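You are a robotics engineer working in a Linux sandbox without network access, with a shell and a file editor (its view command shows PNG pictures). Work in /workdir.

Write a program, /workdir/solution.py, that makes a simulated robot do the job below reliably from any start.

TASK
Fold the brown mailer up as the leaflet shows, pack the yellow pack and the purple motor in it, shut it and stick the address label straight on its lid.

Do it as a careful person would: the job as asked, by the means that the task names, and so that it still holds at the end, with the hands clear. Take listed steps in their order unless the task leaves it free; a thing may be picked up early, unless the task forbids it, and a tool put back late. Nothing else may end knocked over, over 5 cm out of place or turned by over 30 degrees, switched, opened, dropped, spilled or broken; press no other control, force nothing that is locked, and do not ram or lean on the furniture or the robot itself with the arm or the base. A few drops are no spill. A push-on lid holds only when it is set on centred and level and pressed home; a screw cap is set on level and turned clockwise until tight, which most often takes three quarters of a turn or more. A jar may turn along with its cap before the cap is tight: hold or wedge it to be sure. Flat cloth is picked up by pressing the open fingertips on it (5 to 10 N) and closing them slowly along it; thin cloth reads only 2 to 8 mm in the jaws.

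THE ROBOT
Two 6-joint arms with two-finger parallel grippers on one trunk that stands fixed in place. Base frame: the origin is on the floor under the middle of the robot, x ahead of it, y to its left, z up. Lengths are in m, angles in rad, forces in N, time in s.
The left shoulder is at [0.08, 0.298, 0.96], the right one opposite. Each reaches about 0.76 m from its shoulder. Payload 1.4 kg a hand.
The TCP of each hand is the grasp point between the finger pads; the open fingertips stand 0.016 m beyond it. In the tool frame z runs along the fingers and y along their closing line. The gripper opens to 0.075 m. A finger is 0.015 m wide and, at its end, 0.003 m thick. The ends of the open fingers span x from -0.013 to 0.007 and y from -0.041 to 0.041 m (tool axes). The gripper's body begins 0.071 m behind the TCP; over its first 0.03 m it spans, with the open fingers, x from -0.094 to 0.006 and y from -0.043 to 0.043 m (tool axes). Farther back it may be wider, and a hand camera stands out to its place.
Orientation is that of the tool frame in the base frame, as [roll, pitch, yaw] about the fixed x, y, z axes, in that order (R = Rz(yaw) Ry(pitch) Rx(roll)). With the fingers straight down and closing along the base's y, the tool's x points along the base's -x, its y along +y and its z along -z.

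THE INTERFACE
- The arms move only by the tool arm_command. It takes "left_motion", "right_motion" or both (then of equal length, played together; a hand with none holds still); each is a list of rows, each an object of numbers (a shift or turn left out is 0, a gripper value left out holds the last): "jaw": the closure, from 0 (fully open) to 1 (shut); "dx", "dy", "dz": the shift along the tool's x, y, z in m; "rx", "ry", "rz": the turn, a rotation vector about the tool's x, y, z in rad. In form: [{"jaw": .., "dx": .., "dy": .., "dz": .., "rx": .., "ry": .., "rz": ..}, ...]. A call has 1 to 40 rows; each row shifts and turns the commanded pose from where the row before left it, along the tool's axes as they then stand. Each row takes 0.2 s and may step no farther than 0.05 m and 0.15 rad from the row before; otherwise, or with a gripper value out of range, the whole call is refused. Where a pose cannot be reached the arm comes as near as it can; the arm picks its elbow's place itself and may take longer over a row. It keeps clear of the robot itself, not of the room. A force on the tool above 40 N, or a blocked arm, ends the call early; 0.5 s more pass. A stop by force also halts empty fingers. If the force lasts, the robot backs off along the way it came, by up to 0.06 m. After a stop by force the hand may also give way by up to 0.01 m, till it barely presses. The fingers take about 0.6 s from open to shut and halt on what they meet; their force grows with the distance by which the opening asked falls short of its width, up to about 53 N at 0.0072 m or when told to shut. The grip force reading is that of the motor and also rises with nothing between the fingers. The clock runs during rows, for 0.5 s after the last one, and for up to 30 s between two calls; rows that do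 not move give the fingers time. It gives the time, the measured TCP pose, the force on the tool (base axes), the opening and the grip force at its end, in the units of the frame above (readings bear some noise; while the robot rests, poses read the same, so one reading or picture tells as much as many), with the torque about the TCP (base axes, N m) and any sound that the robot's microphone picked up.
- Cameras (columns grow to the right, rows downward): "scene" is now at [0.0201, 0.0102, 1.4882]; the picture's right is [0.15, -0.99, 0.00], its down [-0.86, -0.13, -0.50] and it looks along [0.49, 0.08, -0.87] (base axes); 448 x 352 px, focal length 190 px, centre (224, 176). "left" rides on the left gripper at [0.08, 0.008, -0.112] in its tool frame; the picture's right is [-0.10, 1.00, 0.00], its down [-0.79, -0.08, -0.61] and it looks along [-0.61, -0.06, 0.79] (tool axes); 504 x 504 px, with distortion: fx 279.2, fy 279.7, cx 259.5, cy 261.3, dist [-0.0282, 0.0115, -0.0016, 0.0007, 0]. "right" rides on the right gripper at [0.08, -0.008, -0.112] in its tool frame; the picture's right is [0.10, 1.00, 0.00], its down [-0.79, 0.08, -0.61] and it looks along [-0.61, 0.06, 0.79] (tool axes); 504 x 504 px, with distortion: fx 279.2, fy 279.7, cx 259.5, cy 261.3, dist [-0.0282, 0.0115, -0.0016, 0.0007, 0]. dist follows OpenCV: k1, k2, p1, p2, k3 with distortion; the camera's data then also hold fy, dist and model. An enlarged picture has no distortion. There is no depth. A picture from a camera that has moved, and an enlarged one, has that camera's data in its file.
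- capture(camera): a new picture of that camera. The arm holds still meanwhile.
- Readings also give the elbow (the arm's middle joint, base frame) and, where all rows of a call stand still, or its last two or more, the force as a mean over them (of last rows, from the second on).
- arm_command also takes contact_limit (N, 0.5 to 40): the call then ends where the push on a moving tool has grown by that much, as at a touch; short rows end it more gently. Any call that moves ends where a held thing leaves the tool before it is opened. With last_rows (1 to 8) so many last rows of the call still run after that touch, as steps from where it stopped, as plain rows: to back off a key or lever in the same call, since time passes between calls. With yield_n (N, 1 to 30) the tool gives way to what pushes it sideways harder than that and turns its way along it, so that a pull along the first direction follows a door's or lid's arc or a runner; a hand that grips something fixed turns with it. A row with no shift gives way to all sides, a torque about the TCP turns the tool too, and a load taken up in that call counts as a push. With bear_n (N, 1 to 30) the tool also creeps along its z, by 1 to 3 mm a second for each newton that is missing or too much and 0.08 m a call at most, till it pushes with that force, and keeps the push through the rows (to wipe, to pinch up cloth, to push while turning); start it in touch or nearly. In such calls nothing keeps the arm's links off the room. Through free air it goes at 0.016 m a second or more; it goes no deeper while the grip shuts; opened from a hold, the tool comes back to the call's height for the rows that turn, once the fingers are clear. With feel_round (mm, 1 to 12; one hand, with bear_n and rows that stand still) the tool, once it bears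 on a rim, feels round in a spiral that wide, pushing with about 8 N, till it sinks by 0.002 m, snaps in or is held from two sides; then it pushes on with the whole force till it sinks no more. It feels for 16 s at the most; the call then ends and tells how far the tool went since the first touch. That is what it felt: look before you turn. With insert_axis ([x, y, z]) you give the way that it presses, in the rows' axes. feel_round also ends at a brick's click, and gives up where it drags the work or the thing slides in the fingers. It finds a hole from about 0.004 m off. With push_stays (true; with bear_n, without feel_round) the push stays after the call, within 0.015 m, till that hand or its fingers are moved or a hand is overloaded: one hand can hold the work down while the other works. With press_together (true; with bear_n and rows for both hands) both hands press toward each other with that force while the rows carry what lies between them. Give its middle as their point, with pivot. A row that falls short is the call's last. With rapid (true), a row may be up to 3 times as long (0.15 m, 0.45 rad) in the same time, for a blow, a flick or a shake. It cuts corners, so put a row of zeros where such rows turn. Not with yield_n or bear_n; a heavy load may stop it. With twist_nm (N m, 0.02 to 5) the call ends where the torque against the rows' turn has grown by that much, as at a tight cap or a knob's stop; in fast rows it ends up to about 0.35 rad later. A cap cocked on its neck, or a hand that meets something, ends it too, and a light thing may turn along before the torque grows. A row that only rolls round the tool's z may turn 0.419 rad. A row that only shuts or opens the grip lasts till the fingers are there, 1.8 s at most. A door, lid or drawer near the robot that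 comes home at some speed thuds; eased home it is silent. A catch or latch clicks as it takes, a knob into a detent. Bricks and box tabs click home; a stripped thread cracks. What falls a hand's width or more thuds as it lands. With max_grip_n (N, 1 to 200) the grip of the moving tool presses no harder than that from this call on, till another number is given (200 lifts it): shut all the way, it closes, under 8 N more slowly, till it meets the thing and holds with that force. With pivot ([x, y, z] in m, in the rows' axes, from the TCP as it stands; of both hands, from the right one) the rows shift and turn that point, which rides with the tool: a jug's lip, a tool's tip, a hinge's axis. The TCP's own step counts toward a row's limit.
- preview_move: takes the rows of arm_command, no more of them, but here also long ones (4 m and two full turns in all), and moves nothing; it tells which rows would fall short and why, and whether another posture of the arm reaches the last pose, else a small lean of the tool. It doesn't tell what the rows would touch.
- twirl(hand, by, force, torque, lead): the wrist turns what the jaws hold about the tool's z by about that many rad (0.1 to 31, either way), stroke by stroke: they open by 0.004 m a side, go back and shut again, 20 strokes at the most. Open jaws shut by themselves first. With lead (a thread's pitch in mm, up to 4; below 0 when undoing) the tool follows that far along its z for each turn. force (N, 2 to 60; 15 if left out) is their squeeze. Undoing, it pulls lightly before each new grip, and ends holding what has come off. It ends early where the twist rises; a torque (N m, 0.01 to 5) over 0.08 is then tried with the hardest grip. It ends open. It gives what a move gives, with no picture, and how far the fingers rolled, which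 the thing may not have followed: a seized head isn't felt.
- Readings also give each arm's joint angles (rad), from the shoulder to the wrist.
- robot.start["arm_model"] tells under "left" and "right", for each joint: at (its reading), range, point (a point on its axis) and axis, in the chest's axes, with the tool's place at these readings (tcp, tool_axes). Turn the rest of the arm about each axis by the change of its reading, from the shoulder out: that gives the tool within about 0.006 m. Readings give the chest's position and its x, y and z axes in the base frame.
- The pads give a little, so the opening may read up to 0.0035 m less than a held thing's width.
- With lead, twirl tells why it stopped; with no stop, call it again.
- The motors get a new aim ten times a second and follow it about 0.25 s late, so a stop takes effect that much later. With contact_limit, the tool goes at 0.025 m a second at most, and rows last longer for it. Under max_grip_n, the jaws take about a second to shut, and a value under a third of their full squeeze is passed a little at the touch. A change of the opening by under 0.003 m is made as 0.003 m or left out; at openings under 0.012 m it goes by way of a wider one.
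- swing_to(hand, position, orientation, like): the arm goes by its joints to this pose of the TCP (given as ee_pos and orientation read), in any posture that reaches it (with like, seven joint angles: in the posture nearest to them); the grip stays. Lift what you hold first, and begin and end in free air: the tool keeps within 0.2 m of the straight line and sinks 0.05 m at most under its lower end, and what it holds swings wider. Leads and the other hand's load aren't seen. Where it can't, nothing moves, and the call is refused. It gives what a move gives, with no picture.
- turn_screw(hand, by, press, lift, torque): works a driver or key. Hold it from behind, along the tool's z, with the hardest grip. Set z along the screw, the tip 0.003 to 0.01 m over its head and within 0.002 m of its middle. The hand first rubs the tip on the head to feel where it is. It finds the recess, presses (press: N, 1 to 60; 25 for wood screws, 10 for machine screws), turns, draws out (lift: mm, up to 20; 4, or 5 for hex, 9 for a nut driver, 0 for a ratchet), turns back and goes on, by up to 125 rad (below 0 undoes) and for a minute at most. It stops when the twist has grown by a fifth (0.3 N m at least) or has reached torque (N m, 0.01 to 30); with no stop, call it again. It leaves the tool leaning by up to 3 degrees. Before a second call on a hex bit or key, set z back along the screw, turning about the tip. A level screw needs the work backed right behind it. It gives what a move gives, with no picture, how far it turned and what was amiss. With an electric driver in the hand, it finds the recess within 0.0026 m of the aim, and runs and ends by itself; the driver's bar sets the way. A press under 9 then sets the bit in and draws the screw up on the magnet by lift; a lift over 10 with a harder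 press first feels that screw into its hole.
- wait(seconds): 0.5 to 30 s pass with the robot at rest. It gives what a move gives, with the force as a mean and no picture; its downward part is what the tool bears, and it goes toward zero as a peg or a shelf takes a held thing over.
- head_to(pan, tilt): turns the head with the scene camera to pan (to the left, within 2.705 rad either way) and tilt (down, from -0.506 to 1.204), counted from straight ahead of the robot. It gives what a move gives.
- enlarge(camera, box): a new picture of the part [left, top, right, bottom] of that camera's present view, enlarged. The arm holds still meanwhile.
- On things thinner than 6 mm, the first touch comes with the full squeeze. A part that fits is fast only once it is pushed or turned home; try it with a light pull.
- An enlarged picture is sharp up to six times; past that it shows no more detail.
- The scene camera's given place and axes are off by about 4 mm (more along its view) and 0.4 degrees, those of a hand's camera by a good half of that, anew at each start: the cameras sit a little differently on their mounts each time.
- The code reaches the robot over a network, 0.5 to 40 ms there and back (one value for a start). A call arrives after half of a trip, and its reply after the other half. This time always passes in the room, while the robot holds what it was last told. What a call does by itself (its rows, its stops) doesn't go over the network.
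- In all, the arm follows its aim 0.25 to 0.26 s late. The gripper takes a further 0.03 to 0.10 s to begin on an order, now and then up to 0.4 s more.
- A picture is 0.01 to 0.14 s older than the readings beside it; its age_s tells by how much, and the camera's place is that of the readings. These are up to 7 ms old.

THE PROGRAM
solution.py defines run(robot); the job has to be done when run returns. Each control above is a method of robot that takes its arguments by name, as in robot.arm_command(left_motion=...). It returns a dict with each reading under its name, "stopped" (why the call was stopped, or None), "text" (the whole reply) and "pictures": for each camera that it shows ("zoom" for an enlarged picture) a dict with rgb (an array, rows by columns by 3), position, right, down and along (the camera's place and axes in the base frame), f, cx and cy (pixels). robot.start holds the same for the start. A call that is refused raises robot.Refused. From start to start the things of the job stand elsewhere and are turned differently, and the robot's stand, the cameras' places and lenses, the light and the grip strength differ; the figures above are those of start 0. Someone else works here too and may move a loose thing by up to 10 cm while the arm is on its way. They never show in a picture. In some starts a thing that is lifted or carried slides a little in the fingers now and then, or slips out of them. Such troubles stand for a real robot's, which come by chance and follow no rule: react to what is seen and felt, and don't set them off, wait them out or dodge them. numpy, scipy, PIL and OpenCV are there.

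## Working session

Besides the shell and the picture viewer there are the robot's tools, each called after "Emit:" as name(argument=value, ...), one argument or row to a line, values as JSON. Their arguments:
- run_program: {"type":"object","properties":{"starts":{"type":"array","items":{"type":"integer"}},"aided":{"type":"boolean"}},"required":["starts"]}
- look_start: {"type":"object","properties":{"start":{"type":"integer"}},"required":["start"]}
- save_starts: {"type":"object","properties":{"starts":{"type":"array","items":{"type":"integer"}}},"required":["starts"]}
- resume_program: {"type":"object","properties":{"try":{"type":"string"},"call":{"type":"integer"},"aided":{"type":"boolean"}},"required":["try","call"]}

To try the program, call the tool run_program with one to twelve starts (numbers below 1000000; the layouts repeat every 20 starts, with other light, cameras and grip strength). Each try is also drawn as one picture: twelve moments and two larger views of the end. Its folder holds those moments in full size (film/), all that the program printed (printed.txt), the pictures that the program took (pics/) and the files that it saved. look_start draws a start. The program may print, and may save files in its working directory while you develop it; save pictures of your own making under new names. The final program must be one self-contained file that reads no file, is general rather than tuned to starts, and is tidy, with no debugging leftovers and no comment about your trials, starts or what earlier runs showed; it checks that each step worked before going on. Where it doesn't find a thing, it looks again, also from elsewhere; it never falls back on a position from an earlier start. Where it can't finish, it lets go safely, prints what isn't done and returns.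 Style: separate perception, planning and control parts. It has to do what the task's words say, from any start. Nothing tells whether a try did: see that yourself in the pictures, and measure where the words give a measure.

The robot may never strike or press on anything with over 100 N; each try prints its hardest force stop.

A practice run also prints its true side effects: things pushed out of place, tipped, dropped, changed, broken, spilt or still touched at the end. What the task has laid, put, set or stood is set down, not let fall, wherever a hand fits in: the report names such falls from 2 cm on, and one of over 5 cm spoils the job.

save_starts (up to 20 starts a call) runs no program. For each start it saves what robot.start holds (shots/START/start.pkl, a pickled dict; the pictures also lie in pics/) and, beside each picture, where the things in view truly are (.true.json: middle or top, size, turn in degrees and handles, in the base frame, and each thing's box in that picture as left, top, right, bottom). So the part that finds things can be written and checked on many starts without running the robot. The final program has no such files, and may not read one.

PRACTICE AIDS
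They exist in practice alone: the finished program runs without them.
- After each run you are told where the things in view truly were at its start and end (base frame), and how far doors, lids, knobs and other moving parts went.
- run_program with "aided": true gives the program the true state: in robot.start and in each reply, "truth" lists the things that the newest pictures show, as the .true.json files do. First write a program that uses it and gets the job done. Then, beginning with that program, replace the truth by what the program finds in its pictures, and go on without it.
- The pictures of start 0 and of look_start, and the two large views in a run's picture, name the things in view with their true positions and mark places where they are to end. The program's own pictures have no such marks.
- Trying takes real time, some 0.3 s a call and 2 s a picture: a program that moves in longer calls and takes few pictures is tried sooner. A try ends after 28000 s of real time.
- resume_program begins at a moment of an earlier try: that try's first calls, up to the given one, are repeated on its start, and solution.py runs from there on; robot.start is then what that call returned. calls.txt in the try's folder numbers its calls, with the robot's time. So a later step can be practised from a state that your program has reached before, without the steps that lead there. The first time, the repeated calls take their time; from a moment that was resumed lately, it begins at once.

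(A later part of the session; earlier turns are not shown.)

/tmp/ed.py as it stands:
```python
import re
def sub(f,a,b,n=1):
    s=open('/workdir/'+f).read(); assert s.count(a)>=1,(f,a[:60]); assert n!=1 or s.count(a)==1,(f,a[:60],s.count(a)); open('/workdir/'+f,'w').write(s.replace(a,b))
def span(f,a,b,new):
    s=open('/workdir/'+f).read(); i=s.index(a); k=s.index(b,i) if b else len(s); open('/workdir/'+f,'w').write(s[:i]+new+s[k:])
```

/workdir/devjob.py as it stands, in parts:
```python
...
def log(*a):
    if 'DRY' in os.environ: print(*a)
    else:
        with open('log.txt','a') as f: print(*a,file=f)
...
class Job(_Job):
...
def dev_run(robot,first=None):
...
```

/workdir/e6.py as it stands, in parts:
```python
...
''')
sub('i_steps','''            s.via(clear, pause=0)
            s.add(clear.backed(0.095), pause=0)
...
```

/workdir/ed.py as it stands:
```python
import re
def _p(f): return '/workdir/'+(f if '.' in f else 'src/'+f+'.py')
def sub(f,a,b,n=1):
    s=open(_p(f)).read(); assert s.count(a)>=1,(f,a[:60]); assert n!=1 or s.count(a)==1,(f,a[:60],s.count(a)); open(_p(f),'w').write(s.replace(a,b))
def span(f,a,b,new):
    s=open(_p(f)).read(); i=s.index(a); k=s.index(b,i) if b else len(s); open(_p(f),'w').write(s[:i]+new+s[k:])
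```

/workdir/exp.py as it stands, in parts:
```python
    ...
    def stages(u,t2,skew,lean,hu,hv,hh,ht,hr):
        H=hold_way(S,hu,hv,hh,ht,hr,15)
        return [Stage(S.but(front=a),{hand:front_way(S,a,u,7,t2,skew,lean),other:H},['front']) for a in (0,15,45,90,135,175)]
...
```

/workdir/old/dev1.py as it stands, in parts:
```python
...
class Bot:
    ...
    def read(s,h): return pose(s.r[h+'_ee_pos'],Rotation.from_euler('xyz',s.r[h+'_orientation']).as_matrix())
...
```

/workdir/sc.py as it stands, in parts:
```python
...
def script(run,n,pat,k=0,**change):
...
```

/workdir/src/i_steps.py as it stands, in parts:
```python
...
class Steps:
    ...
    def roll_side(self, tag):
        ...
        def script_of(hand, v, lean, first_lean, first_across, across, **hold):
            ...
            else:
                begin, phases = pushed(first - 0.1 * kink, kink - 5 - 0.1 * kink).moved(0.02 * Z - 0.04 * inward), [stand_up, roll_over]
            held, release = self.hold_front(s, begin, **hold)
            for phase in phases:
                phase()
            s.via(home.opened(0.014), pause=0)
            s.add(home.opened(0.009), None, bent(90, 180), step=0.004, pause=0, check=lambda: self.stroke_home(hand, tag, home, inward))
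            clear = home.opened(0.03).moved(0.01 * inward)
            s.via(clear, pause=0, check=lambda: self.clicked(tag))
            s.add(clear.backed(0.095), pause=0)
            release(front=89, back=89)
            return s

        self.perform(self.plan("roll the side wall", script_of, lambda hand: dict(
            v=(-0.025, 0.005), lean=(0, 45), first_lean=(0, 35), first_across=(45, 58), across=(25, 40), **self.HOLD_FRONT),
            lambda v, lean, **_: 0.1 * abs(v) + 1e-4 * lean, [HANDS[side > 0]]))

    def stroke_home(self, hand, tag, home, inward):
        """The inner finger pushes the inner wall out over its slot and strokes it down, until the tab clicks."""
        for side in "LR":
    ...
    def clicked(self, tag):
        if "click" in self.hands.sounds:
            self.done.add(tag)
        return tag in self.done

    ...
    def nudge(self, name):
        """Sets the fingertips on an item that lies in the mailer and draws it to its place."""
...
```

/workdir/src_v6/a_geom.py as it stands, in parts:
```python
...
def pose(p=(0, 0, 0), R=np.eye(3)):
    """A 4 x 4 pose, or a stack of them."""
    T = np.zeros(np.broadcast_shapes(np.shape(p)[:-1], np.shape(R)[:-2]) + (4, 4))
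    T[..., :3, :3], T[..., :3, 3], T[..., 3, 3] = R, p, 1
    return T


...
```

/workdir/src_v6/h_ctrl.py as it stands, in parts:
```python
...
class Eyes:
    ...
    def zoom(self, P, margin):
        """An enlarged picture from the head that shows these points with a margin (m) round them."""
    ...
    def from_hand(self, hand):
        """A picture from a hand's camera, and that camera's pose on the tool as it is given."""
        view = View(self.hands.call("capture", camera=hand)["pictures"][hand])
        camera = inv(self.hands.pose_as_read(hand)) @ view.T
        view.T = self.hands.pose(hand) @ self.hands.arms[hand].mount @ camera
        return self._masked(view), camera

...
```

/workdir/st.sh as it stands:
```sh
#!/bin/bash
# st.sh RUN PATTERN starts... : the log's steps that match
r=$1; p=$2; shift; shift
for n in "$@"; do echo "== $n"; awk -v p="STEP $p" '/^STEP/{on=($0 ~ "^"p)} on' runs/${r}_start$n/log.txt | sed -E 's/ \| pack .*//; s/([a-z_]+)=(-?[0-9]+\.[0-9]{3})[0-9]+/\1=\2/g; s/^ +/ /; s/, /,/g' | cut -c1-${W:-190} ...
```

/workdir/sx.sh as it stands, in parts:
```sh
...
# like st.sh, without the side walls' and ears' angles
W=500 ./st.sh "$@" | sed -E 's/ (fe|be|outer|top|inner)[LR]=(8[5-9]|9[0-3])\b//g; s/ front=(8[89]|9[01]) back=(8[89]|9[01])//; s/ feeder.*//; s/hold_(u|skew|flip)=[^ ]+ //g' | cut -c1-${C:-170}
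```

```bash
cd /workdir && python - <<'E'
from ed import *
sub('i_steps','s.via(clear, pause=0, check=lambda: self.clicked(tag))','s.via(clear, pause=0)')
sub('i_steps','''            lambda v, lean, **_: 0.1 * abs(v) + 1e-4 * lean, [HANDS[side > 0]]))

    def stroke_home''','''            lambda v, lean, **_: 0.1 * abs(v) + 1e-4 * lean, [HANDS[side > 0]]))
        self.clicked(tag)

    def stroke_home''')
E
W=400 ./st.sh 085 '(bend_wing|flatten_wing|fold_ear back R)' 20607 8198 30026 21213 | sed -E 's/ (fe|outer|top|inner)[LR]=-?[0-9]+//g; s/ [lr] o[0-9]+ e\[[^]]*\] F\[[^]]*\] \|/ |/; s/hold_(u|skew|flip)=[^ ]+ //g; s/ front=[0-9]+//' | grep -E "==|STEP|wing|TROUBLE [A-Za-z]+ [a-z]|plan fold" | cut -c1-140 | head -90
```

```text
== 20607
STEP fold_ear back R try 0 call 151 t=377
 plan fold the back_earR right heading=195 tilt=30.6 roll=-75.1 last_heading=108 last_tilt=48 last_roll=-113 turn_at=50 v=0.066 room -2 cost
 plan fold the back_earR right heading=181 tilt=50.5 roll=-99.1 last_heading=102 last_tilt=47.7 last_roll=-108 turn_at=62.4 v=0.067 room 7 c
 1 c154 | 459 31 -98.0 back=80 beL=95 beR=-36 wingR=8
 2 c156 | 458 31 -98.0 back=80 beL=95 beR=-36 wingR=8
 9 c158 | 544 107 -105.0 back=80 beL=95 wingR=8
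 look p164 542 98 -105.1(!67) back=79(!-1) beL=95 beR=-32 wingR=9 
STEP fold_ear back R try 0 call 165 t=428
 plan fold the back_earR right heading=173 tilt=50.1 roll=-108 last_heading=101 last_tilt=48 last_roll=-108 turn_at=62 v=0.069 room 9 cost 2
 1 c168 r o0 e[4,-1,0] F[-1,0,0] | 544 107 -105.0 back=80 beL=95 beR=-34 wingR=8
 2 c170 r o0 e[4,-1,0] F[0,0,0] | 545 107 -105.0 back=80 beL=95 beR=-34 wingR=8
 3 c171 r o0 e[4,-1,0] F[0,1,0] | 544 108 -105.0 back=80 beL=95 beR=-34 wingR=8
 22 c173 r o0 e[6,0,5] F[-1,0,1] | 544 108 -105.0 back=63 beL=95 beR=153 wingR=8
 32 c174 r o0 e[1,1,-2] F[1,0,0] | 545 108 -105.0 back=74 beL=95 beR=86 wingR=8
 look p176 544 99 -104.7(!67) back=73 beL=95 beR=87 wingR=9 
STEP flatten_wing R try 0 call 250 t=637
 plan flatten the wingR right slant=65.4 flip=0.809 room 4 cost 15 2s 
 plan flatten the wingR right slant=32.4 flip=0.837 room 18 cost 2 5s ELSEWHERE 481 -16 -116.8 f
 7 c256 | 483 -1 -117.0 back=89 beR=85 wingR=10
 9 c257 | 483 -1 -117.0 back=89 beR=85 wingR=10
 look p263 483 -10 -116.5 back=88 beL=95 beR=86 wingR=11 
STEP flatten_wing R try 0 call 264 t=666
 plan flatten the wingR right slant=32 flip=0.99 room 18 cost 2 2s 
 1 c267 r o45 e[2,1,-3] F[0,2,1] | 483 -1 -117.0 back=89 beL=89 wingR=10
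 2 c269 r o45 e[2,1,-3] F[1,-1,0] | 484 -2 -117.0 back=89 beL=89 wingR=10
 3 c270 r o45 e[2,1,-3] F[0,1,-1] | 483 -1 -116.0 back=89 beL=89 wingR=10
 4 c271 r o45 e[0,-1,-3] F[-2,0,0] | 484 -1 -116.0 back=89 beL=89 beR=85 wingR=10
 5 c273 r o2 e[0,2,-3] F[-1,0,1] | 484 0 -116.0 back=90 lid=6 beL=90 beR=85 wingR=12
 6 c275 r o2 e[-1,2,-1] F[-1,1,0] | 484 0 -116.0 back=90 lid=5 beL=90 beR=85 wingR=-28
 13 c276 r o45 e[-1,-3,-5] F[0,0,-1] | 485 0 -116.0 back=90 beL=90 wingR=-7
== 8198
STEP fold_ear back R try 0 call 143 t=329
 plan fold the back_earR right heading=175 tilt=42.5 roll=-95.7 last_heading=122 last_tilt=38.4 last_roll=-178 turn_at=99.8 v=0.068 room 3 c
 plan fold the back_earR right heading=170 tilt=42.9 roll=-121 last_heading=140 last_tilt=43.9 last_roll=-176 turn_at=70.7 v=0.068 room 9 co
 1 c146 | 488 -68 -90.0 back=76 beL=92 beR=-25 wingR=8
 2 c148 | 488 -68 -90.0 back=76 beL=92 beR=-25 wingR=8
 3 c149 | 486 -67 -90.0 back=76 beL=92 beR=-25 wingR=8
 4 c150 | 477 -47 -88.0 back=76 beL=92 beR=-25 wingR=8
 5 c151 | 470 -26 -87.0 back=76 beL=92 beR=-24 wingR=8
 6 c152 | 463 -3 -84.0 back=76 beL=92 beR=-24 wingR=8
 7 c153 | 463 -3 -84.0 back=76 beL=92 beR=-24 wingR=8
 8 c154 | 463 -3 -84.0 back=76 beL=92 beR=-24 wingR=8
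 9 c155 | 463 -3 -84.0 back=76 beL=92 beR=-24 wingR=8
 look p161 464 -2 -84.3 back=75 beL=91 beR=-23 wingR=8 
STEP fold_ear back R try 0 call 162 t=383
 plan fold the back_earR right heading=169 tilt=41.5 roll=-125 last_heading=141 last_tilt=41.9 last_roll=-179 turn_at=50.9 v=0.07 room 9 cos
 1 c165 r o0 e[1,-1,-1] F[-1,-1,0] | 463 -3 -84.0 back=76 beL=92 beR=-24 wingR=8
 2 c167 r o0 e[1,-1,-1] F[-1,0,0] | 463 -3 -84.0 back=76 beL=92 beR=-24 wingR=8
 3 c168 r o0 e[1,-1,-1] F[0,-1,0] | 462 -3 -84.0 back=76 beL=92 beR=-24 wingR=8
 4 c169 r o0 e[0,-1,2] F[-3,0,1] | 462 -3 -84.0 back=76 beL=92 beR=-24 wingR=8
 5 c170 r o0 e[-11,1,-5] F[-1,0,0] | 462 -3 -84.0 back=83 beL=92 beR=4 wingR=8
 8 c171 r o0 e[-9,5,-3] F[5,0,-3] | 462 -4 -85.0 back=84 beL=92 beR=34 wingR=8
 11 c172 r o0 e[-9,4,-2] F[3,-2,-2] | 462 -4 -85.0 back=83 beL=92 beR=59 wingR=8
 14 c173 r o0 e[-5,6,0] F[1,0,-1] | 462 -3 -84.0 back=83 beL=92 beR=83 wingR=8
 17 c174 r o0 e[-2,5,2] F[0,-1,-2] | 462 -3 -84.0 back=83 beL=92 beR=107 wingR=8
 20 c175 r o0 e[1,3,2] F[2,-1,-1] | 462 -3 -84.0 back=72 beL=92 beR=133 wingR=8
 22 c177 r o0 e[7,1,5] F[-2,-1,3] | 462 -3 -84.0 back=63 beL=92 beR=158 wingR=8
 28 c178 r o0 e[2,1,-2] F[2,1,-2] | 462 -3 -84.0 back=69 beL=92 beR=88 wingR=8
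 32 c179 r o0 e[1,1,-2] F[0,1,-1] | 463 -3 -84.0 back=69 beL=92 beR=88 wingR=8
 look p181 464 -1 -84.3 back=69 beL=92 beR=87 wingR=8 
STEP bend_wing R try 0 call 222 t=505
 plan fold the wingR right heading=172 tilt=49.6 roll=-147 last_heading=171 last_tilt=0 last_roll=-148 turn_at=95.1 v=0.162 room 16 cost 3 6
 1 c225 r o0 e[-2,-1,1] F[-1,1,0] | 464 -4 -85.0 back=72 beL=92 beR=88 wingR=8
 2 c227 r o0 e[-2,-1,1] F[-2,0,-1] | 464 -4 -85.0 back=73 beL=92 beR=88 wingR=8
 3 c228 r o0 e[-2,-1,1] F[-1,0,0] | 463 -3 -84.0 back=73 beL=92 beR=88 wingR=8
 11 c230 r o0 e[-12,8,2] F[1,-1,-1] | 463 -4 -85.0 back=92 beL=92 beR=88 wingR=12
 20 c231 r o0 e[-1,1,-3] F[0,0,0] | 463 -4 -85.0 back=92 beL=92 beR=88 wingR=12
 look p233 465 -3 -84.9 back=91 beL=91 beR=86 wingR=13 
STEP flatten_wing R try 0 call 287 t=650
 plan flatten the wingR right slant=25.4 flip=-0.434 room 19 cost 0 2s 
 1 c290 r o44 e[0,0,0] F[1,0,0] | 463 -5 -85.0 back=89 beL=89 wingR=11
 2 c292 r o44 e[0,0,0] F[0,-1,1] | 465 -4 -85.0 back=89 beL=89 wingR=11
 3 c293 r o44 e[0,0,0] F[0,0,-1] | 465 -4 -85.0 back=89 beL=89 wingR=11
 4 c294 r o44 e[0,1,3] F[-1,0,2] | 465 -4 -85.0 back=89 beL=89 beR=88 wingR=11
 5 c296 r o2 e[-1,0,1] F[-1,0,0] | 465 -4 -85.0 back=90 lid=7 beL=90 beR=88 wingR=11
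 6 c298 r o2 e[0,1,3] F[-1,1,0] | 466 -2 -84.0 back=91 lid=5 beL=90 beR=88 wingR=-26
 13 c299 r o45 e[-1,-1,-6] F[1,0,0] | 466 -4 -85.0 back=91 beL=90 wingR=-6
== 30026
STEP fold_ear back R try 0 call 151 t=386
 plan fold the back_earR right heading=144 tilt=53.3 roll=-130 last_heading=127 last_tilt=22.9 last_roll=-195 turn_at=65.9 v=0.069 room 2 co
 plan fold the back_earR right heading=160 tilt=47.4 roll=-124 last_heading=136 last_tilt=39.6 last_roll=-179 turn_at=52.8 v=0.069 room 9 co
 1 c154 | 480 41 -67.0 back=76 beL=90 beR=-25 wingR=10
 2 c156 | 480 41 -67.0 back=76 beL=90 beR=-25 wingR=10
 7 c157 | 469 49 -79.0 back=76 beL=90 beR=-25 wingR=10
 9 c158 | 469 49 -79.0 back=76 beL=90 beR=-25 wingR=10
 look p164 463 52 -79.1 back=75 beL=90 wingL=-5 beR=-25 wingR=10 
STEP fold_ear back R try 0 call 165 t=436
 plan fold the back_earR right heading=162 tilt=45.4 roll=-123 last_heading=134 last_tilt=38.7 last_roll=-178 turn_at=50 v=0.07 room 9 cost 
 1 c168 r o0 e[1,-1,1] F[0,0,0] | 469 49 -79.0 back=76 beL=90 beR=-25 wingR=10
```

```bash
cd /workdir && cat dev.py build.py; cat src/h_ctrl.py
```

```text
import pickle,time,os,glob,json,sys,types,traceback
sys.path.insert(0,"/workdir")
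os.environ.setdefault('OMP_NUM_THREADS','1'); os.environ.setdefault('OPENBLAS_NUM_THREADS','1')
sol=sys.modules['sol']=types.ModuleType('sol')
for f in sorted(glob.glob(os.environ.get('SRC','/workdir/src')+'/[a-z]_*.py'))+['/workdir/devjob.py']: exec(compile(open(f).read(),f,'exec'),vars(sol))
globals().update({k:v for k,v in vars(sol).items() if not k.startswith('__')})
cv2.setNumThreads(1)
"""concatenates src into one file, without the development hooks"""
import glob,re,sys
s=''.join(open(f).read() for f in sorted(glob.glob('/workdir/src/[a-z]_*.py')))
s=re.sub(r'\n *self\.(note|starting)\(.*\)(?=\n)','',s)
s=re.sub(r'self\.chosen\(what, (.*), elsewhere\)',r'\1',s)
s=s.replace('self.bare','bare')
s=re.sub(r'self\.noticed\(trouble\)','report(trouble)',s) if 'def report' in s else re.sub(r'\n *self\.noticed\(.*\)(?=\n)','',s)
compile(s,'x','exec'); open(sys.argv[1] if len(sys.argv)>1 else '/workdir/final.py','w').write(s); print(len(s.split('\n')),'lines')


# ======================================================================================
# Control: moving the hands
# ======================================================================================
class Hands:
    """Turns ways into the robot's rows, allowing for the arms' errors and softness."""

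    def __init__(self, robot, arms):
        self.robot, self.arms, self.reading = robot, arms, robot.start
        self.commanded, self.way, self.bias, self.sounds, self.unsure = {}, {}, {}, [], set()
        for hand in HANDS:
            self.way[hand], self.bias[hand] = Way(self.pose(hand), self.opening(hand)), np.zeros(3)
            self.take_as_it_stands(hand)

    def call(self, control, **arguments):
        try:
            reply = getattr(self.robot, control)(**arguments)
        except self.robot.Refused as refusal:
            raise Trouble(str(refusal)) from refusal
        if "left_ee_pos" in reply:
            self.reading = reply
        return reply

    def joints(self, hand):
        return np.array(self.reading[hand + "_joint angles"])[JOINTS]

    def opening(self, hand):
        return float(self.reading[hand + "_opening"])

    def holds_something(self, hand):
        return self.opening(hand) > self.way[hand].opening + 0.012

    def pose(self, hand):
        arm, q, w = self.arms[hand], self.joints(hand), self.way.get(hand)
        return arm.true_pose(q - JOINT_FLEX * arm.torques(q, w.force, w.point) if w else q)

    def limb(self, hand):
        return Limb(self.arms[hand], self.joints(hand)[None], self.opening(hand))

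    def miss(self, hand):
        """From where the tool's working point should be to where it is."""
        w = self.way[hand]
        return apply(self.pose(hand), w.point) - apply(w.T, w.point)

    def pose_as_read(self, hand):
        return pose(self.reading[hand + "_ee_pos"], Rotation.from_euler("xyz", self.reading[hand + "_orientation"]).as_matrix())

    def take_as_it_stands(self, hand):
        self.commanded[hand] = self.pose_as_read(hand)
        self.unsure.add(hand)

    def _row(self, hand, poses, q, opening):
        """The row that leads from the last of these poses toward joint angles; adds the pose that it leads to."""
        step = twist_of(inv(poses[-1]) @ self.arms[hand].chain(q)[0])
        step *= min(1, 0.049 / (np.linalg.norm(step[:3]) + 1e-9), 0.148 / (np.linalg.norm(step[3:]) + 1e-9))
        poses.append(poses[-1] @ twist(step))
        return dict(zip(("dx", "dy", "dz", "rx", "ry", "rz"), step.tolist()),
                    jaw=float(np.clip(1 - opening / FULL_OPENING, 0, 1)))

    def _play(self, aims, carrying=False, **options):
        """Plays each hand's aims, which are joint angles and an opening. The robot also ends a call where a row falls
        a little short, or where card slides between the fingers as a lost load would; then the rest is played on."""
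        count, done, stop = max(map(len, aims.values())), 0, None
        for _ in range(count // 40 + 14):
            poses = {hand: [self.commanded[hand]] for hand in aims}
            reply = self.call("arm_command", **options, **{
                hand + "_motion": [self._row(hand, poses[hand], *own[min(k, len(own) - 1)]) for k in range(done, min(done + 40, count))]
                for hand, own in aims.items()})
            self.sounds += re.findall(r"click|thud", reply["text"])
            short = re.findall(r"(left|right) hand out of reach.*?row (\d+).*?short by ([\d.]+) m and ([\d.]+) rad", reply["text"])
            played = min([int(row) for _, row, _, _ in short], default=min(40, count - done))
            self.commanded.update({hand: own[played] for hand, own in poses.items()})
            if reply["stopped"]:
                stop = reply["stopped"]
                for hand in HANDS:
                    self.take_as_it_stands(hand)
                if carrying or "left the tool" not in stop:
                    break
                played, count = max(int(re.search(r"row (\d+)", reply["text"])[1]) - 1, 0), count + 1
            elif short:
                stop = "a pose is out of reach"
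                if not all([self._fell_short(hand, *poses[hand][played - 1:played + 1], float(shift), float(turn)) for hand, _, shift, turn in short]):
                    break
            done += played
            if done >= count:
                return
        self.way.update({hand: Way(self.pose(hand), self.way[hand].opening) for hand in aims})
        raise Trouble(stop)

    def _fell_short(self, hand, before, aimed, shift, turn):
        """Reckons where a row that fell short by so much has left the command; tells whether that is near enough."""
        arm, q, w = self.arms[hand], self.joints(hand), self.way[hand]
        lag = twist_of(inv(aimed) @ arm.chain(q + arm.lead(q, w.force, w.point))[0])
        self.commanded[hand] = aimed @ twist(np.r_[shift * unit(lag[:3]), turn * unit(lag[3:])])
        self.unsure.add(hand)
        return shift < (0.022 if w.force.any() else 0.012) and turn < 0.1

    def make_sure(self, hand):
        """In free air: gives the robot the commanded pose outright, after a stop has left it known only roughly."""
        if hand in self.unsure:
            T = self.commanded[hand]
            self.call("swing_to", hand=hand, position=T[:3, 3].tolist(), like=list(self.reading[hand + "_joint angles"]),
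                      orientation=Rotation.from_matrix(T[:3, :3]).as_euler("xyz").tolist())
            self.unsure.remove(hand)

    def follow(self, legs, **options):
        """Takes the hands through legs, each a way for every hand that moves and the length of a row."""
        last = dict(self.way)
        aims = {hand: [] for hand in HANDS if last[hand].force.any() or any(hand in ways for ways, _ in legs)}
        for ways, step in legs:
            count = max(self._rows_needed(last[hand], w, step) for hand, w in ways.items())
            for hand in aims:
                arm, a, b = self.arms[hand], last[hand], ways.get(hand, last[hand])
                for share in np.arange(1, count + 1) / count:
                    q = arm.joints_for(shifted(blend(a.T, b.T, share, b.point), self.bias[hand]))
                    q = q + (1 - share) * arm.lead(q, a.force, a.point) + share * arm.lead(q, b.force, b.point)
                    if arm.slack(q) < -0.05:
                        raise Trouble(f"the {hand} hand cannot reach")
                    aims[hand].append((q, a.opening + share * (b.opening - a.opening)))
                last[hand] = b
        self.way = last
        self._play(aims, **options)

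    def go(self, hand, *ways, step=0.02, **options):
        self.follow([({hand: w}, step) for w in ways], **options)

    def wait(self, seconds):
        self.call("wait", seconds=seconds)

    @staticmethod
    def _rows_needed(a, b, step):
        return int(np.ceil(max(0.5, np.linalg.norm(apply(a.T, b.point) - apply(b.T, b.point)) / step,
                               np.linalg.norm(a.T[:3, 3] - b.T[:3, 3]) / 0.035, np.linalg.norm(a.force - b.force) / 3,
                               np.linalg.norm(rotvec(a.T[:3, :3].T @ b.T[:3, :3])) / 0.12,
                               abs(a.opening - b.opening) / 0.02) - 1e-6))

    def settle(self, hand, within=0.001):
        """In free air: aims past the way by what the joints' friction leaves."""
        for _ in range(3):
            miss = self.miss(hand)
            if np.linalg.norm(miss) < within or np.linalg.norm(self.bias[hand]) > 0.008:
                return
            self.bias[hand] = self.bias[hand] - np.clip(miss, -0.004, 0.004)
            self.go(hand, self.way[hand])

    def touch_down(self, hand):
        """While the fingers press on something level: takes its height to be as they feel it."""
        self.bias[hand] = np.clip(self.miss(hand)[2], -0.008, 0.004) * Z

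    def _joint_path(self, hand, goal, scene, other, load):
        """Joint angles, a row apart, that take a hand to a way through free air."""
        arm = self.arms[hand]
        q, there = arm.solve(self.commanded[hand]), arm.joints_for(goal.T)
        vias = route(arm, scene, q, there, goal.opening, other, load) if arm.slack(there) > -0.04 else None
        if vias is None:
            return None
        path = []
        for via in vias:
            T = arm.chain(np.linspace(q, via, 100))[0]
            steps = inv(T[:-1]) @ T[1:]
            rows = np.r_[0, np.cumsum(np.maximum(np.linalg.norm(steps[:, :3, 3], axis=1) / 0.047,
                                                 Rotation.from_matrix(steps[:, :3, :3]).magnitude() / 0.143))]
            shares = np.interp(np.linspace(0, rows[-1], int(rows[-1]) + 2), rows, np.linspace(0, 1, 100))[1:]
            path += [q + share * (via - q) for share in shares]
            q = via
        return np.array(path + [there])

    def travel(self, goals, scene, load=None):
        """Takes hands to their ways through free air: together where they keep apart, else one by one."""
        for order in (list(goals), list(goals)[::-1]):
            limbs, paths = {hand: self.limb(hand) for hand in HANDS}, {}
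            for hand in order:
                paths[hand] = self._joint_path(hand, goals[hand], scene, limbs[other_than(hand)], load)
                if paths[hand] is None:
                    break
                limbs[hand] = Limb(self.arms[hand], paths[hand][-1:], goals[hand].opening)
            else:
                break
        else:
            raise NoRoom("no free route for the " + " and ".join(goals) + " hand")
        delay = 0
        while len(order) == 2 and delay < len(paths[order[0]]):
            time = np.arange(max(len(paths[order[0]]), len(paths[order[1]]) + delay))
            a, b = (Limb(self.arms[hand], paths[hand][np.clip(time - late, 0, len(paths[hand]) - 1)], FULL_OPENING)
                    for hand, late in zip(order, (0, delay)))
            room = a.room_to_limb(b)
            if room.min() >= min(0.03, room[0] - 0.002, room[-1] - 0.002):
                break
            delay += 3
        aims = {hand: [(self.arms[hand].solve(self.commanded[hand]), self.way[hand].opening)] * late
                + [(q, goals[hand].opening) for q in paths[hand]] for hand, late in zip(order, (0, delay))}
        for hand in goals:
            self.way[hand], self.bias[hand] = goals[hand], np.zeros(3)
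        self._play(aims, carrying=load is not None and any(map(self.holds_something, goals)))


# ======================================================================================
# Control: taking pictures
# ======================================================================================
class Eyes:
    """Takes pictures and gives them the true poses of their cameras."""

    def __init__(self, hands):
        self.hands, self.mount, self.board = hands, np.eye(4), None
        self.whole = View(hands.robot.start["pictures"]["scene"])

    def turn_head(self, pan, tilt):
        self.hands.call("head_to", pan=pan, tilt=tilt)
        self.whole = View(self.hands.call("capture", camera="scene")["pictures"]["scene"])

    def zoom(self, P, margin):
        """An enlarged picture from the head that shows these points with a margin (m) round them."""
        size, pixels = self.whole.size, self.whole.pixels(np.vstack([P + margin * (X + Y), P - margin * (X + Y)]))
        half = np.clip((np.ptp(pixels, axis=0) / size).max(), 1 / 8, 1) * size / 2
        middle = np.clip((pixels.min(0) + pixels.max(0)) / 2, half, size - half)
        box = np.r_[middle - half, middle + half].round().astype(int).tolist()
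        view = View(self.hands.call("enlarge", camera="scene", box=box)["pictures"]["zoom"])
        view.T = view.T @ self.mount
        return self._masked(view)

    def from_hand(self, hand):
        """A picture from a hand's camera, and that camera's pose on the tool as it is given."""
        view = View(self.hands.call("capture", camera=hand)["pictures"][hand])
        camera = inv(self.hands.pose_as_read(hand)) @ view.T
        view.T = self.hands.pose(hand) @ self.hands.arms[hand].mount @ camera
        return self._masked(view), camera

    def _masked(self, view):
        """The table has the colour of card, so only what shows against the board counts; nor do the hands."""
        parts = [apply(self.hands.pose(hand), part) for hand in HANDS for part in hand_parts(self.hands.opening(hand))]
        ahead = [view.pixels(P) for P in parts if apply(inv(view.T), P)[:, 2].min() > 0.02]
        view.hidden = cv2.dilate(paint(view.card.shape, ahead), np.ones((9, 9))) > 0
        view.card *= ~view.hidden
        if self.board is not None:
            rim = np.linspace(self.board, np.roll(self.board, 1, 0), 30).reshape(-1, 3)
            view.card *= paint(view.card.shape, [view.pixels(rim)])
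            view.bench = paint(view.card.shape, [view.pixels(rim + 0.1 * np.sign(rim - rim.mean(0)) * (0.4, 1, 0) + 0.02 * Z)]) > 0
        return view
```

```bash
cd /workdir && sed -n 475,642p src/i_steps.py; timeout 500 python it.py 085 2>&1 | tail -20
```

```text
    # ---- moving the mailer -----------------------------------------------------------
    def turn_blank(self):
        """Pins the flat blank at one point and pushes it round that point by an edge, toward a handier pose."""
        scene, goal = self.scene, handy_place(self.scene, 0.315)

        def turning(pivot_u, pivot_v, swing, **_):
            return turn_about(apply(scene.box, vec(pivot_u, pivot_v, 0)), vec(0, 0, rad(swing)))

        def script_of(hand, edge, pivot_u, pivot_v, swing, heading, tilt, roll, follow, hold_heading, hold_tilt):
            def at(share, away=0.0):
                R = aim(heading - share * follow * swing, tilt, roll - share * follow * swing)
                place = point + out * (tip_reach(R, out) + away)[..., None] + vec(0, 0, tip_reach(R, Z) - CARD / 2)
                return way(turning(pivot_u, pivot_v, share * swing) @ scene.box, place, R, force=-3 * Z)
            point, out = np.moveaxis(PUSHED_EDGES[np.int32(edge)], -2, 0)
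            pivot, hold = vec(pivot_u, pivot_v, 0), straddling(scene.box, pivot_u, pivot_v, hold_heading, hold_tilt, 0)
            before, *after = (scene.room_to_move(turning(pivot_u, pivot_v, share * swing).reshape(-1, 4, 4)) for share in np.linspace(0, 1, 12))
            hold.room = np.min([-np.min([beyond(part, pivot) for part in BLANK_BARS], 0), 0.25 * np.sign(swing) * np.cross(out, point - pivot)[..., 2] - 0.018,
                                np.squeeze(np.min(after, 0) + 0.008 - np.minimum(before, 0.004))], 0)
            s = Script(hand, scene)
            s.via(at(0, 0.008).moved(0.03 * Z), hold.moved(0.03 * Z))
            s.add(at(0, 0.008).moved(0.002 * Z), hold, step=0.012, pause=0)
            s.via(at(0, 0.008), hold.pushing(-8 * Z), pause=0)
            for share in np.linspace(0, 1, 7):
                s.add(at(share), step=0.012)
            s.via(at(1, 0.008).moved(0.002 * Z), hold, pause=0)
            s.via(at(1, 0.008).moved(0.04 * Z), hold.moved(0.04 * Z), scene.but(turning(pivot_u, pivot_v, swing) @ scene.box))
            return s

        self.perform(self.plan("turn the blank", script_of, lambda hand: dict(
            edge=(0, len(PUSHED_EDGES) - 0.01), pivot_u=(-0.2, 0.2), pivot_v=(-0.1, 0.26), swing=(-80, 80), follow=(0, 1),
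            **self.stance(hand, tilt=(0, 35)), **self.pin(hand)), lambda **values: 8 * awkwardness(turning(**values) @ scene.box, goal), movable=False))

    def carry(self, move):
        """Slides the mailer by its front wall as far along a displacement as one grip allows."""
        scene, goal = self.scene, move @ self.scene.box

        def script_of(hand, u, skew, flip):
            def holding(share, lift=0.0):
                then = scene.with_mailer_moved(shifted(blend(scene.box, goal, part * share), lift * Z) @ inv(scene.box))
                return pinching(then.panel("front"), vec(u, -0.094, 0), 90 + skew, flip), None, then
            grip, end = holding(0)[0], holding(1)[0]
            s = Script(hand, scene, ["front"])
            s.add(grip.opened(self.gape()).backed(0.045))
            s.add(grip.opened(self.gape()), pause=0)
            s.via(grip, pause=0.5, check=self.gripped(hand, "front wall"))
            for share in np.linspace(0, 1, 4):
                s.add(*holding(share, 0.006))
            s.via(*holding(1), pause=0)
            s.add(end.opened(self.gape()))
            s.add(end.opened(self.gape()).backed(0.05))
            return s

        for part in (1, 0.6, 0.3):
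            with suppress(NoRoom):
                return self.perform(self.plan("move the mailer", script_of, lambda hand: dict(u=(-0.06, 0.06), skew=(-50, 50), flip=(-1, 1)),
                                              lambda u, skew, **_: 0.01 * (abs(u) < 0.028) + 0.02 * abs(u) + 2e-5 * abs(skew), movable=False))
        raise NoRoom("no room to move the mailer")

    # ---- the goods -------------------------------------------------------------------
    def move_item(self, name, goal, turns, inside):
        """Takes the pack or the motor and sets it down at a pose, turned by an angle out of a range."""
        scene, item = self.scene, ITEMS[name]
        start, rest = scene.blocks[name][0], scene.placed(name, None)

        def script_of(hand, quarter, tilt, lean, turn, about):
            every = 2 if inside else item["every"]
            quarter = np.floor(quarter / every) * every
            width = np.max(item["widths"][np.int32(quarter) % 2])

            def holding(frame, lean, spare):
                R = rot(vec(0, 0, quarter * np.pi / 2)) @ rot(vec(0, rad(tilt), 0)) @ rot(vec(rad(lean), 0, 0)) @ aim(0, 0, 0)
                w = way(frame, item["grip"], R, min(width + spare, FULL_OPENING), TIP - 0.005 * Z)
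                spared = np.vstack([block_points(*block, 0.008) for block in rest.blocks.values()])
                w.room = np.minimum(0.008 + 3 * hand_room(w.T, apply(frame, item["spared"]), width, False).min(-1),
                                    0.004 + hand_room(w.T, spared, w.opening, False).min(-1))
                return w

            end = goal @ pose(R=rot(vec(0, 0, rad(turn + item["alike"] * (about > 0)))))
            grip, held, put = holding(start, lean, 0.028), holding(start, 0 * lean, 0), holding(end, 0 * lean, 0.006)
            s = Script(hand, rest, anchored=True)
            s.add(grip.backed(0.06))
            s.via(grip.backed(0.05), pause=0, check=lambda: scene.holds(name) or self.confirm(hand, name, start))
            s.add(grip, step=0.012, settle=True)
            s.via(grip.opened(0), pause=0.5, grip=item["squeeze"], check=lambda: self.took(s, name, width))
            s.add(held.opened(0).moved(0.02 * Z), step=0.008, pause=0)
            s.anchored = not inside
            s.add(put.opened(0).moved((0.085 if inside else 0.02) * Z), free=True, load=(inv(held.T) @ start, SIZES[name]))
            if inside:
                s.via(put.opened(0).moved(0.08 * Z), pause=0, check=self.check_unmoved)
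                s.via(put.opened(0).moved(0.048 * Z), step=0.012, pause=0, check=self.arrived(hand, 0.009, f"the {name} does not go in"))
            s.via(put.opened(0).moved(0.007 * Z), step=0.012, settle=True)
            s.via(put.opened(0).pushing(-1.5 * Z), step=0.004, pause=0)
            s.add(put, pause=0)
            if inside and name == "pack":
                tips, u, v = apply(put.T, TIP), scene.box[:3, 0], scene.box[:3, 1]
                put = Way(turn_about(tips, -v * rad(15)) @ put.T, width + 0.01).moved(0.0185 * u + 0.002 * Z)
                s.add(put, step=0.006)
            s.add(put.moved(0.08 * Z), step=0.015, pause=0, grip=200)
            s.via(scene=scene.placed(name, goal @ pose(0.015 * (inside and name == "pack") * -Y)))
            return s

        script = self.plan("move the " + name, script_of, lambda hand: dict(
            quarter=(0, 3.99), tilt=(-58, 58), lean=(-22, 22), turn=turns, about=(-1, 1)),
            lambda lean, tilt, turn, **_: 5e-4 * abs(lean) + 3e-5 * abs(tilt) + 3e-5 * abs(turn), ["left"], False)
        try:
            self.perform(script)
        except Trouble:
            if self.hands.holds_something(script.hand):
                grip, _, lifted = (stage.ways[script.hand] for stage in script.stages[2:5])
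                self.hands.travel({script.hand: lifted}, rest, script.stages[5].load)
                self.hands.go(script.hand, lifted.moved(-0.02 * Z), grip, step=0.005)
            self.scene = scene
            raise

    def took(self, script, name, width):
        """Checks the grip on an item; where it is wider than was planned, so will the jaws open to let go."""
        self.gripped(script.hand, name)()
        for w in {stage.ways[script.hand] for stage in script.stages if stage.ways[script.hand].opening}:
            w.opening = min(w.opening + max(self.hands.opening(script.hand) - width, 0), FULL_OPENING)

    def nudge(self, name):
        """Sets the fingertips on an item that lies in the mailer and draws it to its place."""
        scene, item = self.scene, ITEMS[name]
        start = inv(scene.box) @ scene.blocks[name][0]
        goal = pose([item["span"].mean(), 0.002, start[2, 3]], rot(Z * np.copysign(np.pi / 2, yaw_of(start))))

        def script_of(hand, flip, tilt):
            on, there = (straddling(scene.box @ T @ pose(item["top"] - CARD / 2 * Z), 0, 0, 90 + 90 * np.sign(flip), tilt, 0.022) for T in (start, goal))
            s = Script(hand, scene.placed(name, None))
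            s.add(on.moved(0.07 * Z))
            s.add(on.moved(0.003 * Z), step=0.012, pause=0)
            s.via(on.pushing(-5 * Z), pause=0)
            s.add(there.pushing(2 * unit(scene.box[:3, :3] @ (goal - start)[:3, 3]) - 5 * Z), step=0.004, pause=0.5)
            s.via(there)
            s.add(there.moved(0.07 * Z))
            s.via(scene=scene.placed(name, scene.box @ goal))
            return s

        self.perform(self.plan("shift the " + name, script_of, lambda hand: dict(flip=(-1, 1), tilt=(-48, 48)),
                               lambda tilt, **_: 1e-4 * abs(tilt), movable=False))

    def park(self, name):
        """Sets an item down where the left hand reaches it well and it is in the way of nothing."""
        self.find_closely(name)
        scene, (low, high) = self.scene, np.sort(self.scene.board, 0)[[0, -1]]
        P = np.stack(np.meshgrid(*np.linspace(low, high, 60).T[:2], scene.floor + (SIZES[name][2] - CARD) / 2), -1).reshape(-1, 3)
        others = cdist(P, [T[:3, 3] for other, (T, _) in scene.blocks.items() if other != name]).min(1)
        reach = np.linalg.norm((P - self.arms["left"].base)[:, :2], axis=1)
        short = [(0.17 - scene.off_mailer(P)), 3 * (0.05 - scene.on_board(P)), 3 * (0.11 - others), 2 * (np.abs(reach - 0.35) - 0.08)]
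        self.move_item(name, pose(P[np.argmin(np.maximum(short, 0).sum(0) - 0.02 * P[:, 1])], scene.box[:3, :3] @ rot(Z * rad(ITEMS[name]["seat"][2]))),
                       (-70, 70), False)

    def pack(self, name):
        """Brings the mailer to where it can be filled, shut and labelled, and puts an item in."""
        goal = handy_place(self.scene, 0.27)
        if not self.attempt and np.abs(apply(goal, PANEL_CORNERS["base"]) - apply(self.scene.box, PANEL_CORNERS["base"])).max() > 0.025:
            self.carry(goal @ inv(self.scene.box))
            raise Postponed
        self.find_closely(name)
        u, v, yaw = ITEMS[name]["seat"]
        try:
            self.move_item(name, self.scene.box @ pose([u, v, (CARD + SIZES[name][2]) / 2], rot(Z * rad(yaw))), ITEMS[name]["turns"], True)
        except NoRoom:
            self.let_go()
            self.clear_view()
            self.park(name)

    # ---- the lid ---------------------------------------------------------------------
('feeder', 'over', False) 12 [2.4 0.4] [3.3 0.7]
('motor', 'close', False) 15 [2.6 1.4] [3.7 2.4]
('motor', 'look', False) 3 [2.3 0.5] [2.7 0.6]
('motor', 'look', True) 47 [1.5 0.9] [2.7 2.7]
('motor', 'over', False) 12 [2.7 1.6] [4.5 4.3]
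('pack', 'close', False) 17 [2.7 0.5] [3.5 1.4]
('pack', 'look', True) 59 [1.  0.6] [2.6 1.6]
('pack', 'over', False) 12 [2.4 2. ] [5.  4.5]
```

```bash
cd /workdir && cat > solution.py <<'E'
exec(open('/workdir/dev.py').read())
Job.stop=staticmethod(lambda j,key: j.attempt>=4 or j.hands.reading['t']>2300)
_next=Job.next_step
def mislay(s,name):
    old=ITEMS[name]['span']; ITEMS[name]['span']=old+(0.012 if name=='pack' else -0.013)
    try: s.nudge(name)
    finally: ITEMS[name]['span']=old; s.done.add('mis'+name)
Job.mislay=mislay
def next_step(s):
    n=_next(s)
    if n and Job.kind==0 and n[0].__name__=='fold_wing':
        for name in ITEMS:
            if 'mis'+name not in s.done: return s.mislay,(name,),()
    return n
Job.next_step=next_step
_note=Job.note
def note(s,stage):
    _note(s,stage)
    if s.key[0]=='stick_label' and stage is s.script.stages[6]: s.eyes.zoom(s.hands.pose('right')[None,:3,3],0.13); s.eyes.from_hand('right'); log('  inhand p%d'%s.hands.n)
Job.note=note
def run(robot):
    Job.kind=int(robot.start['pictures']['scene']['rgb'].sum())%3; log('kind',Job.kind)
    dev_run(robot)
E
```

```text
(no output)
```

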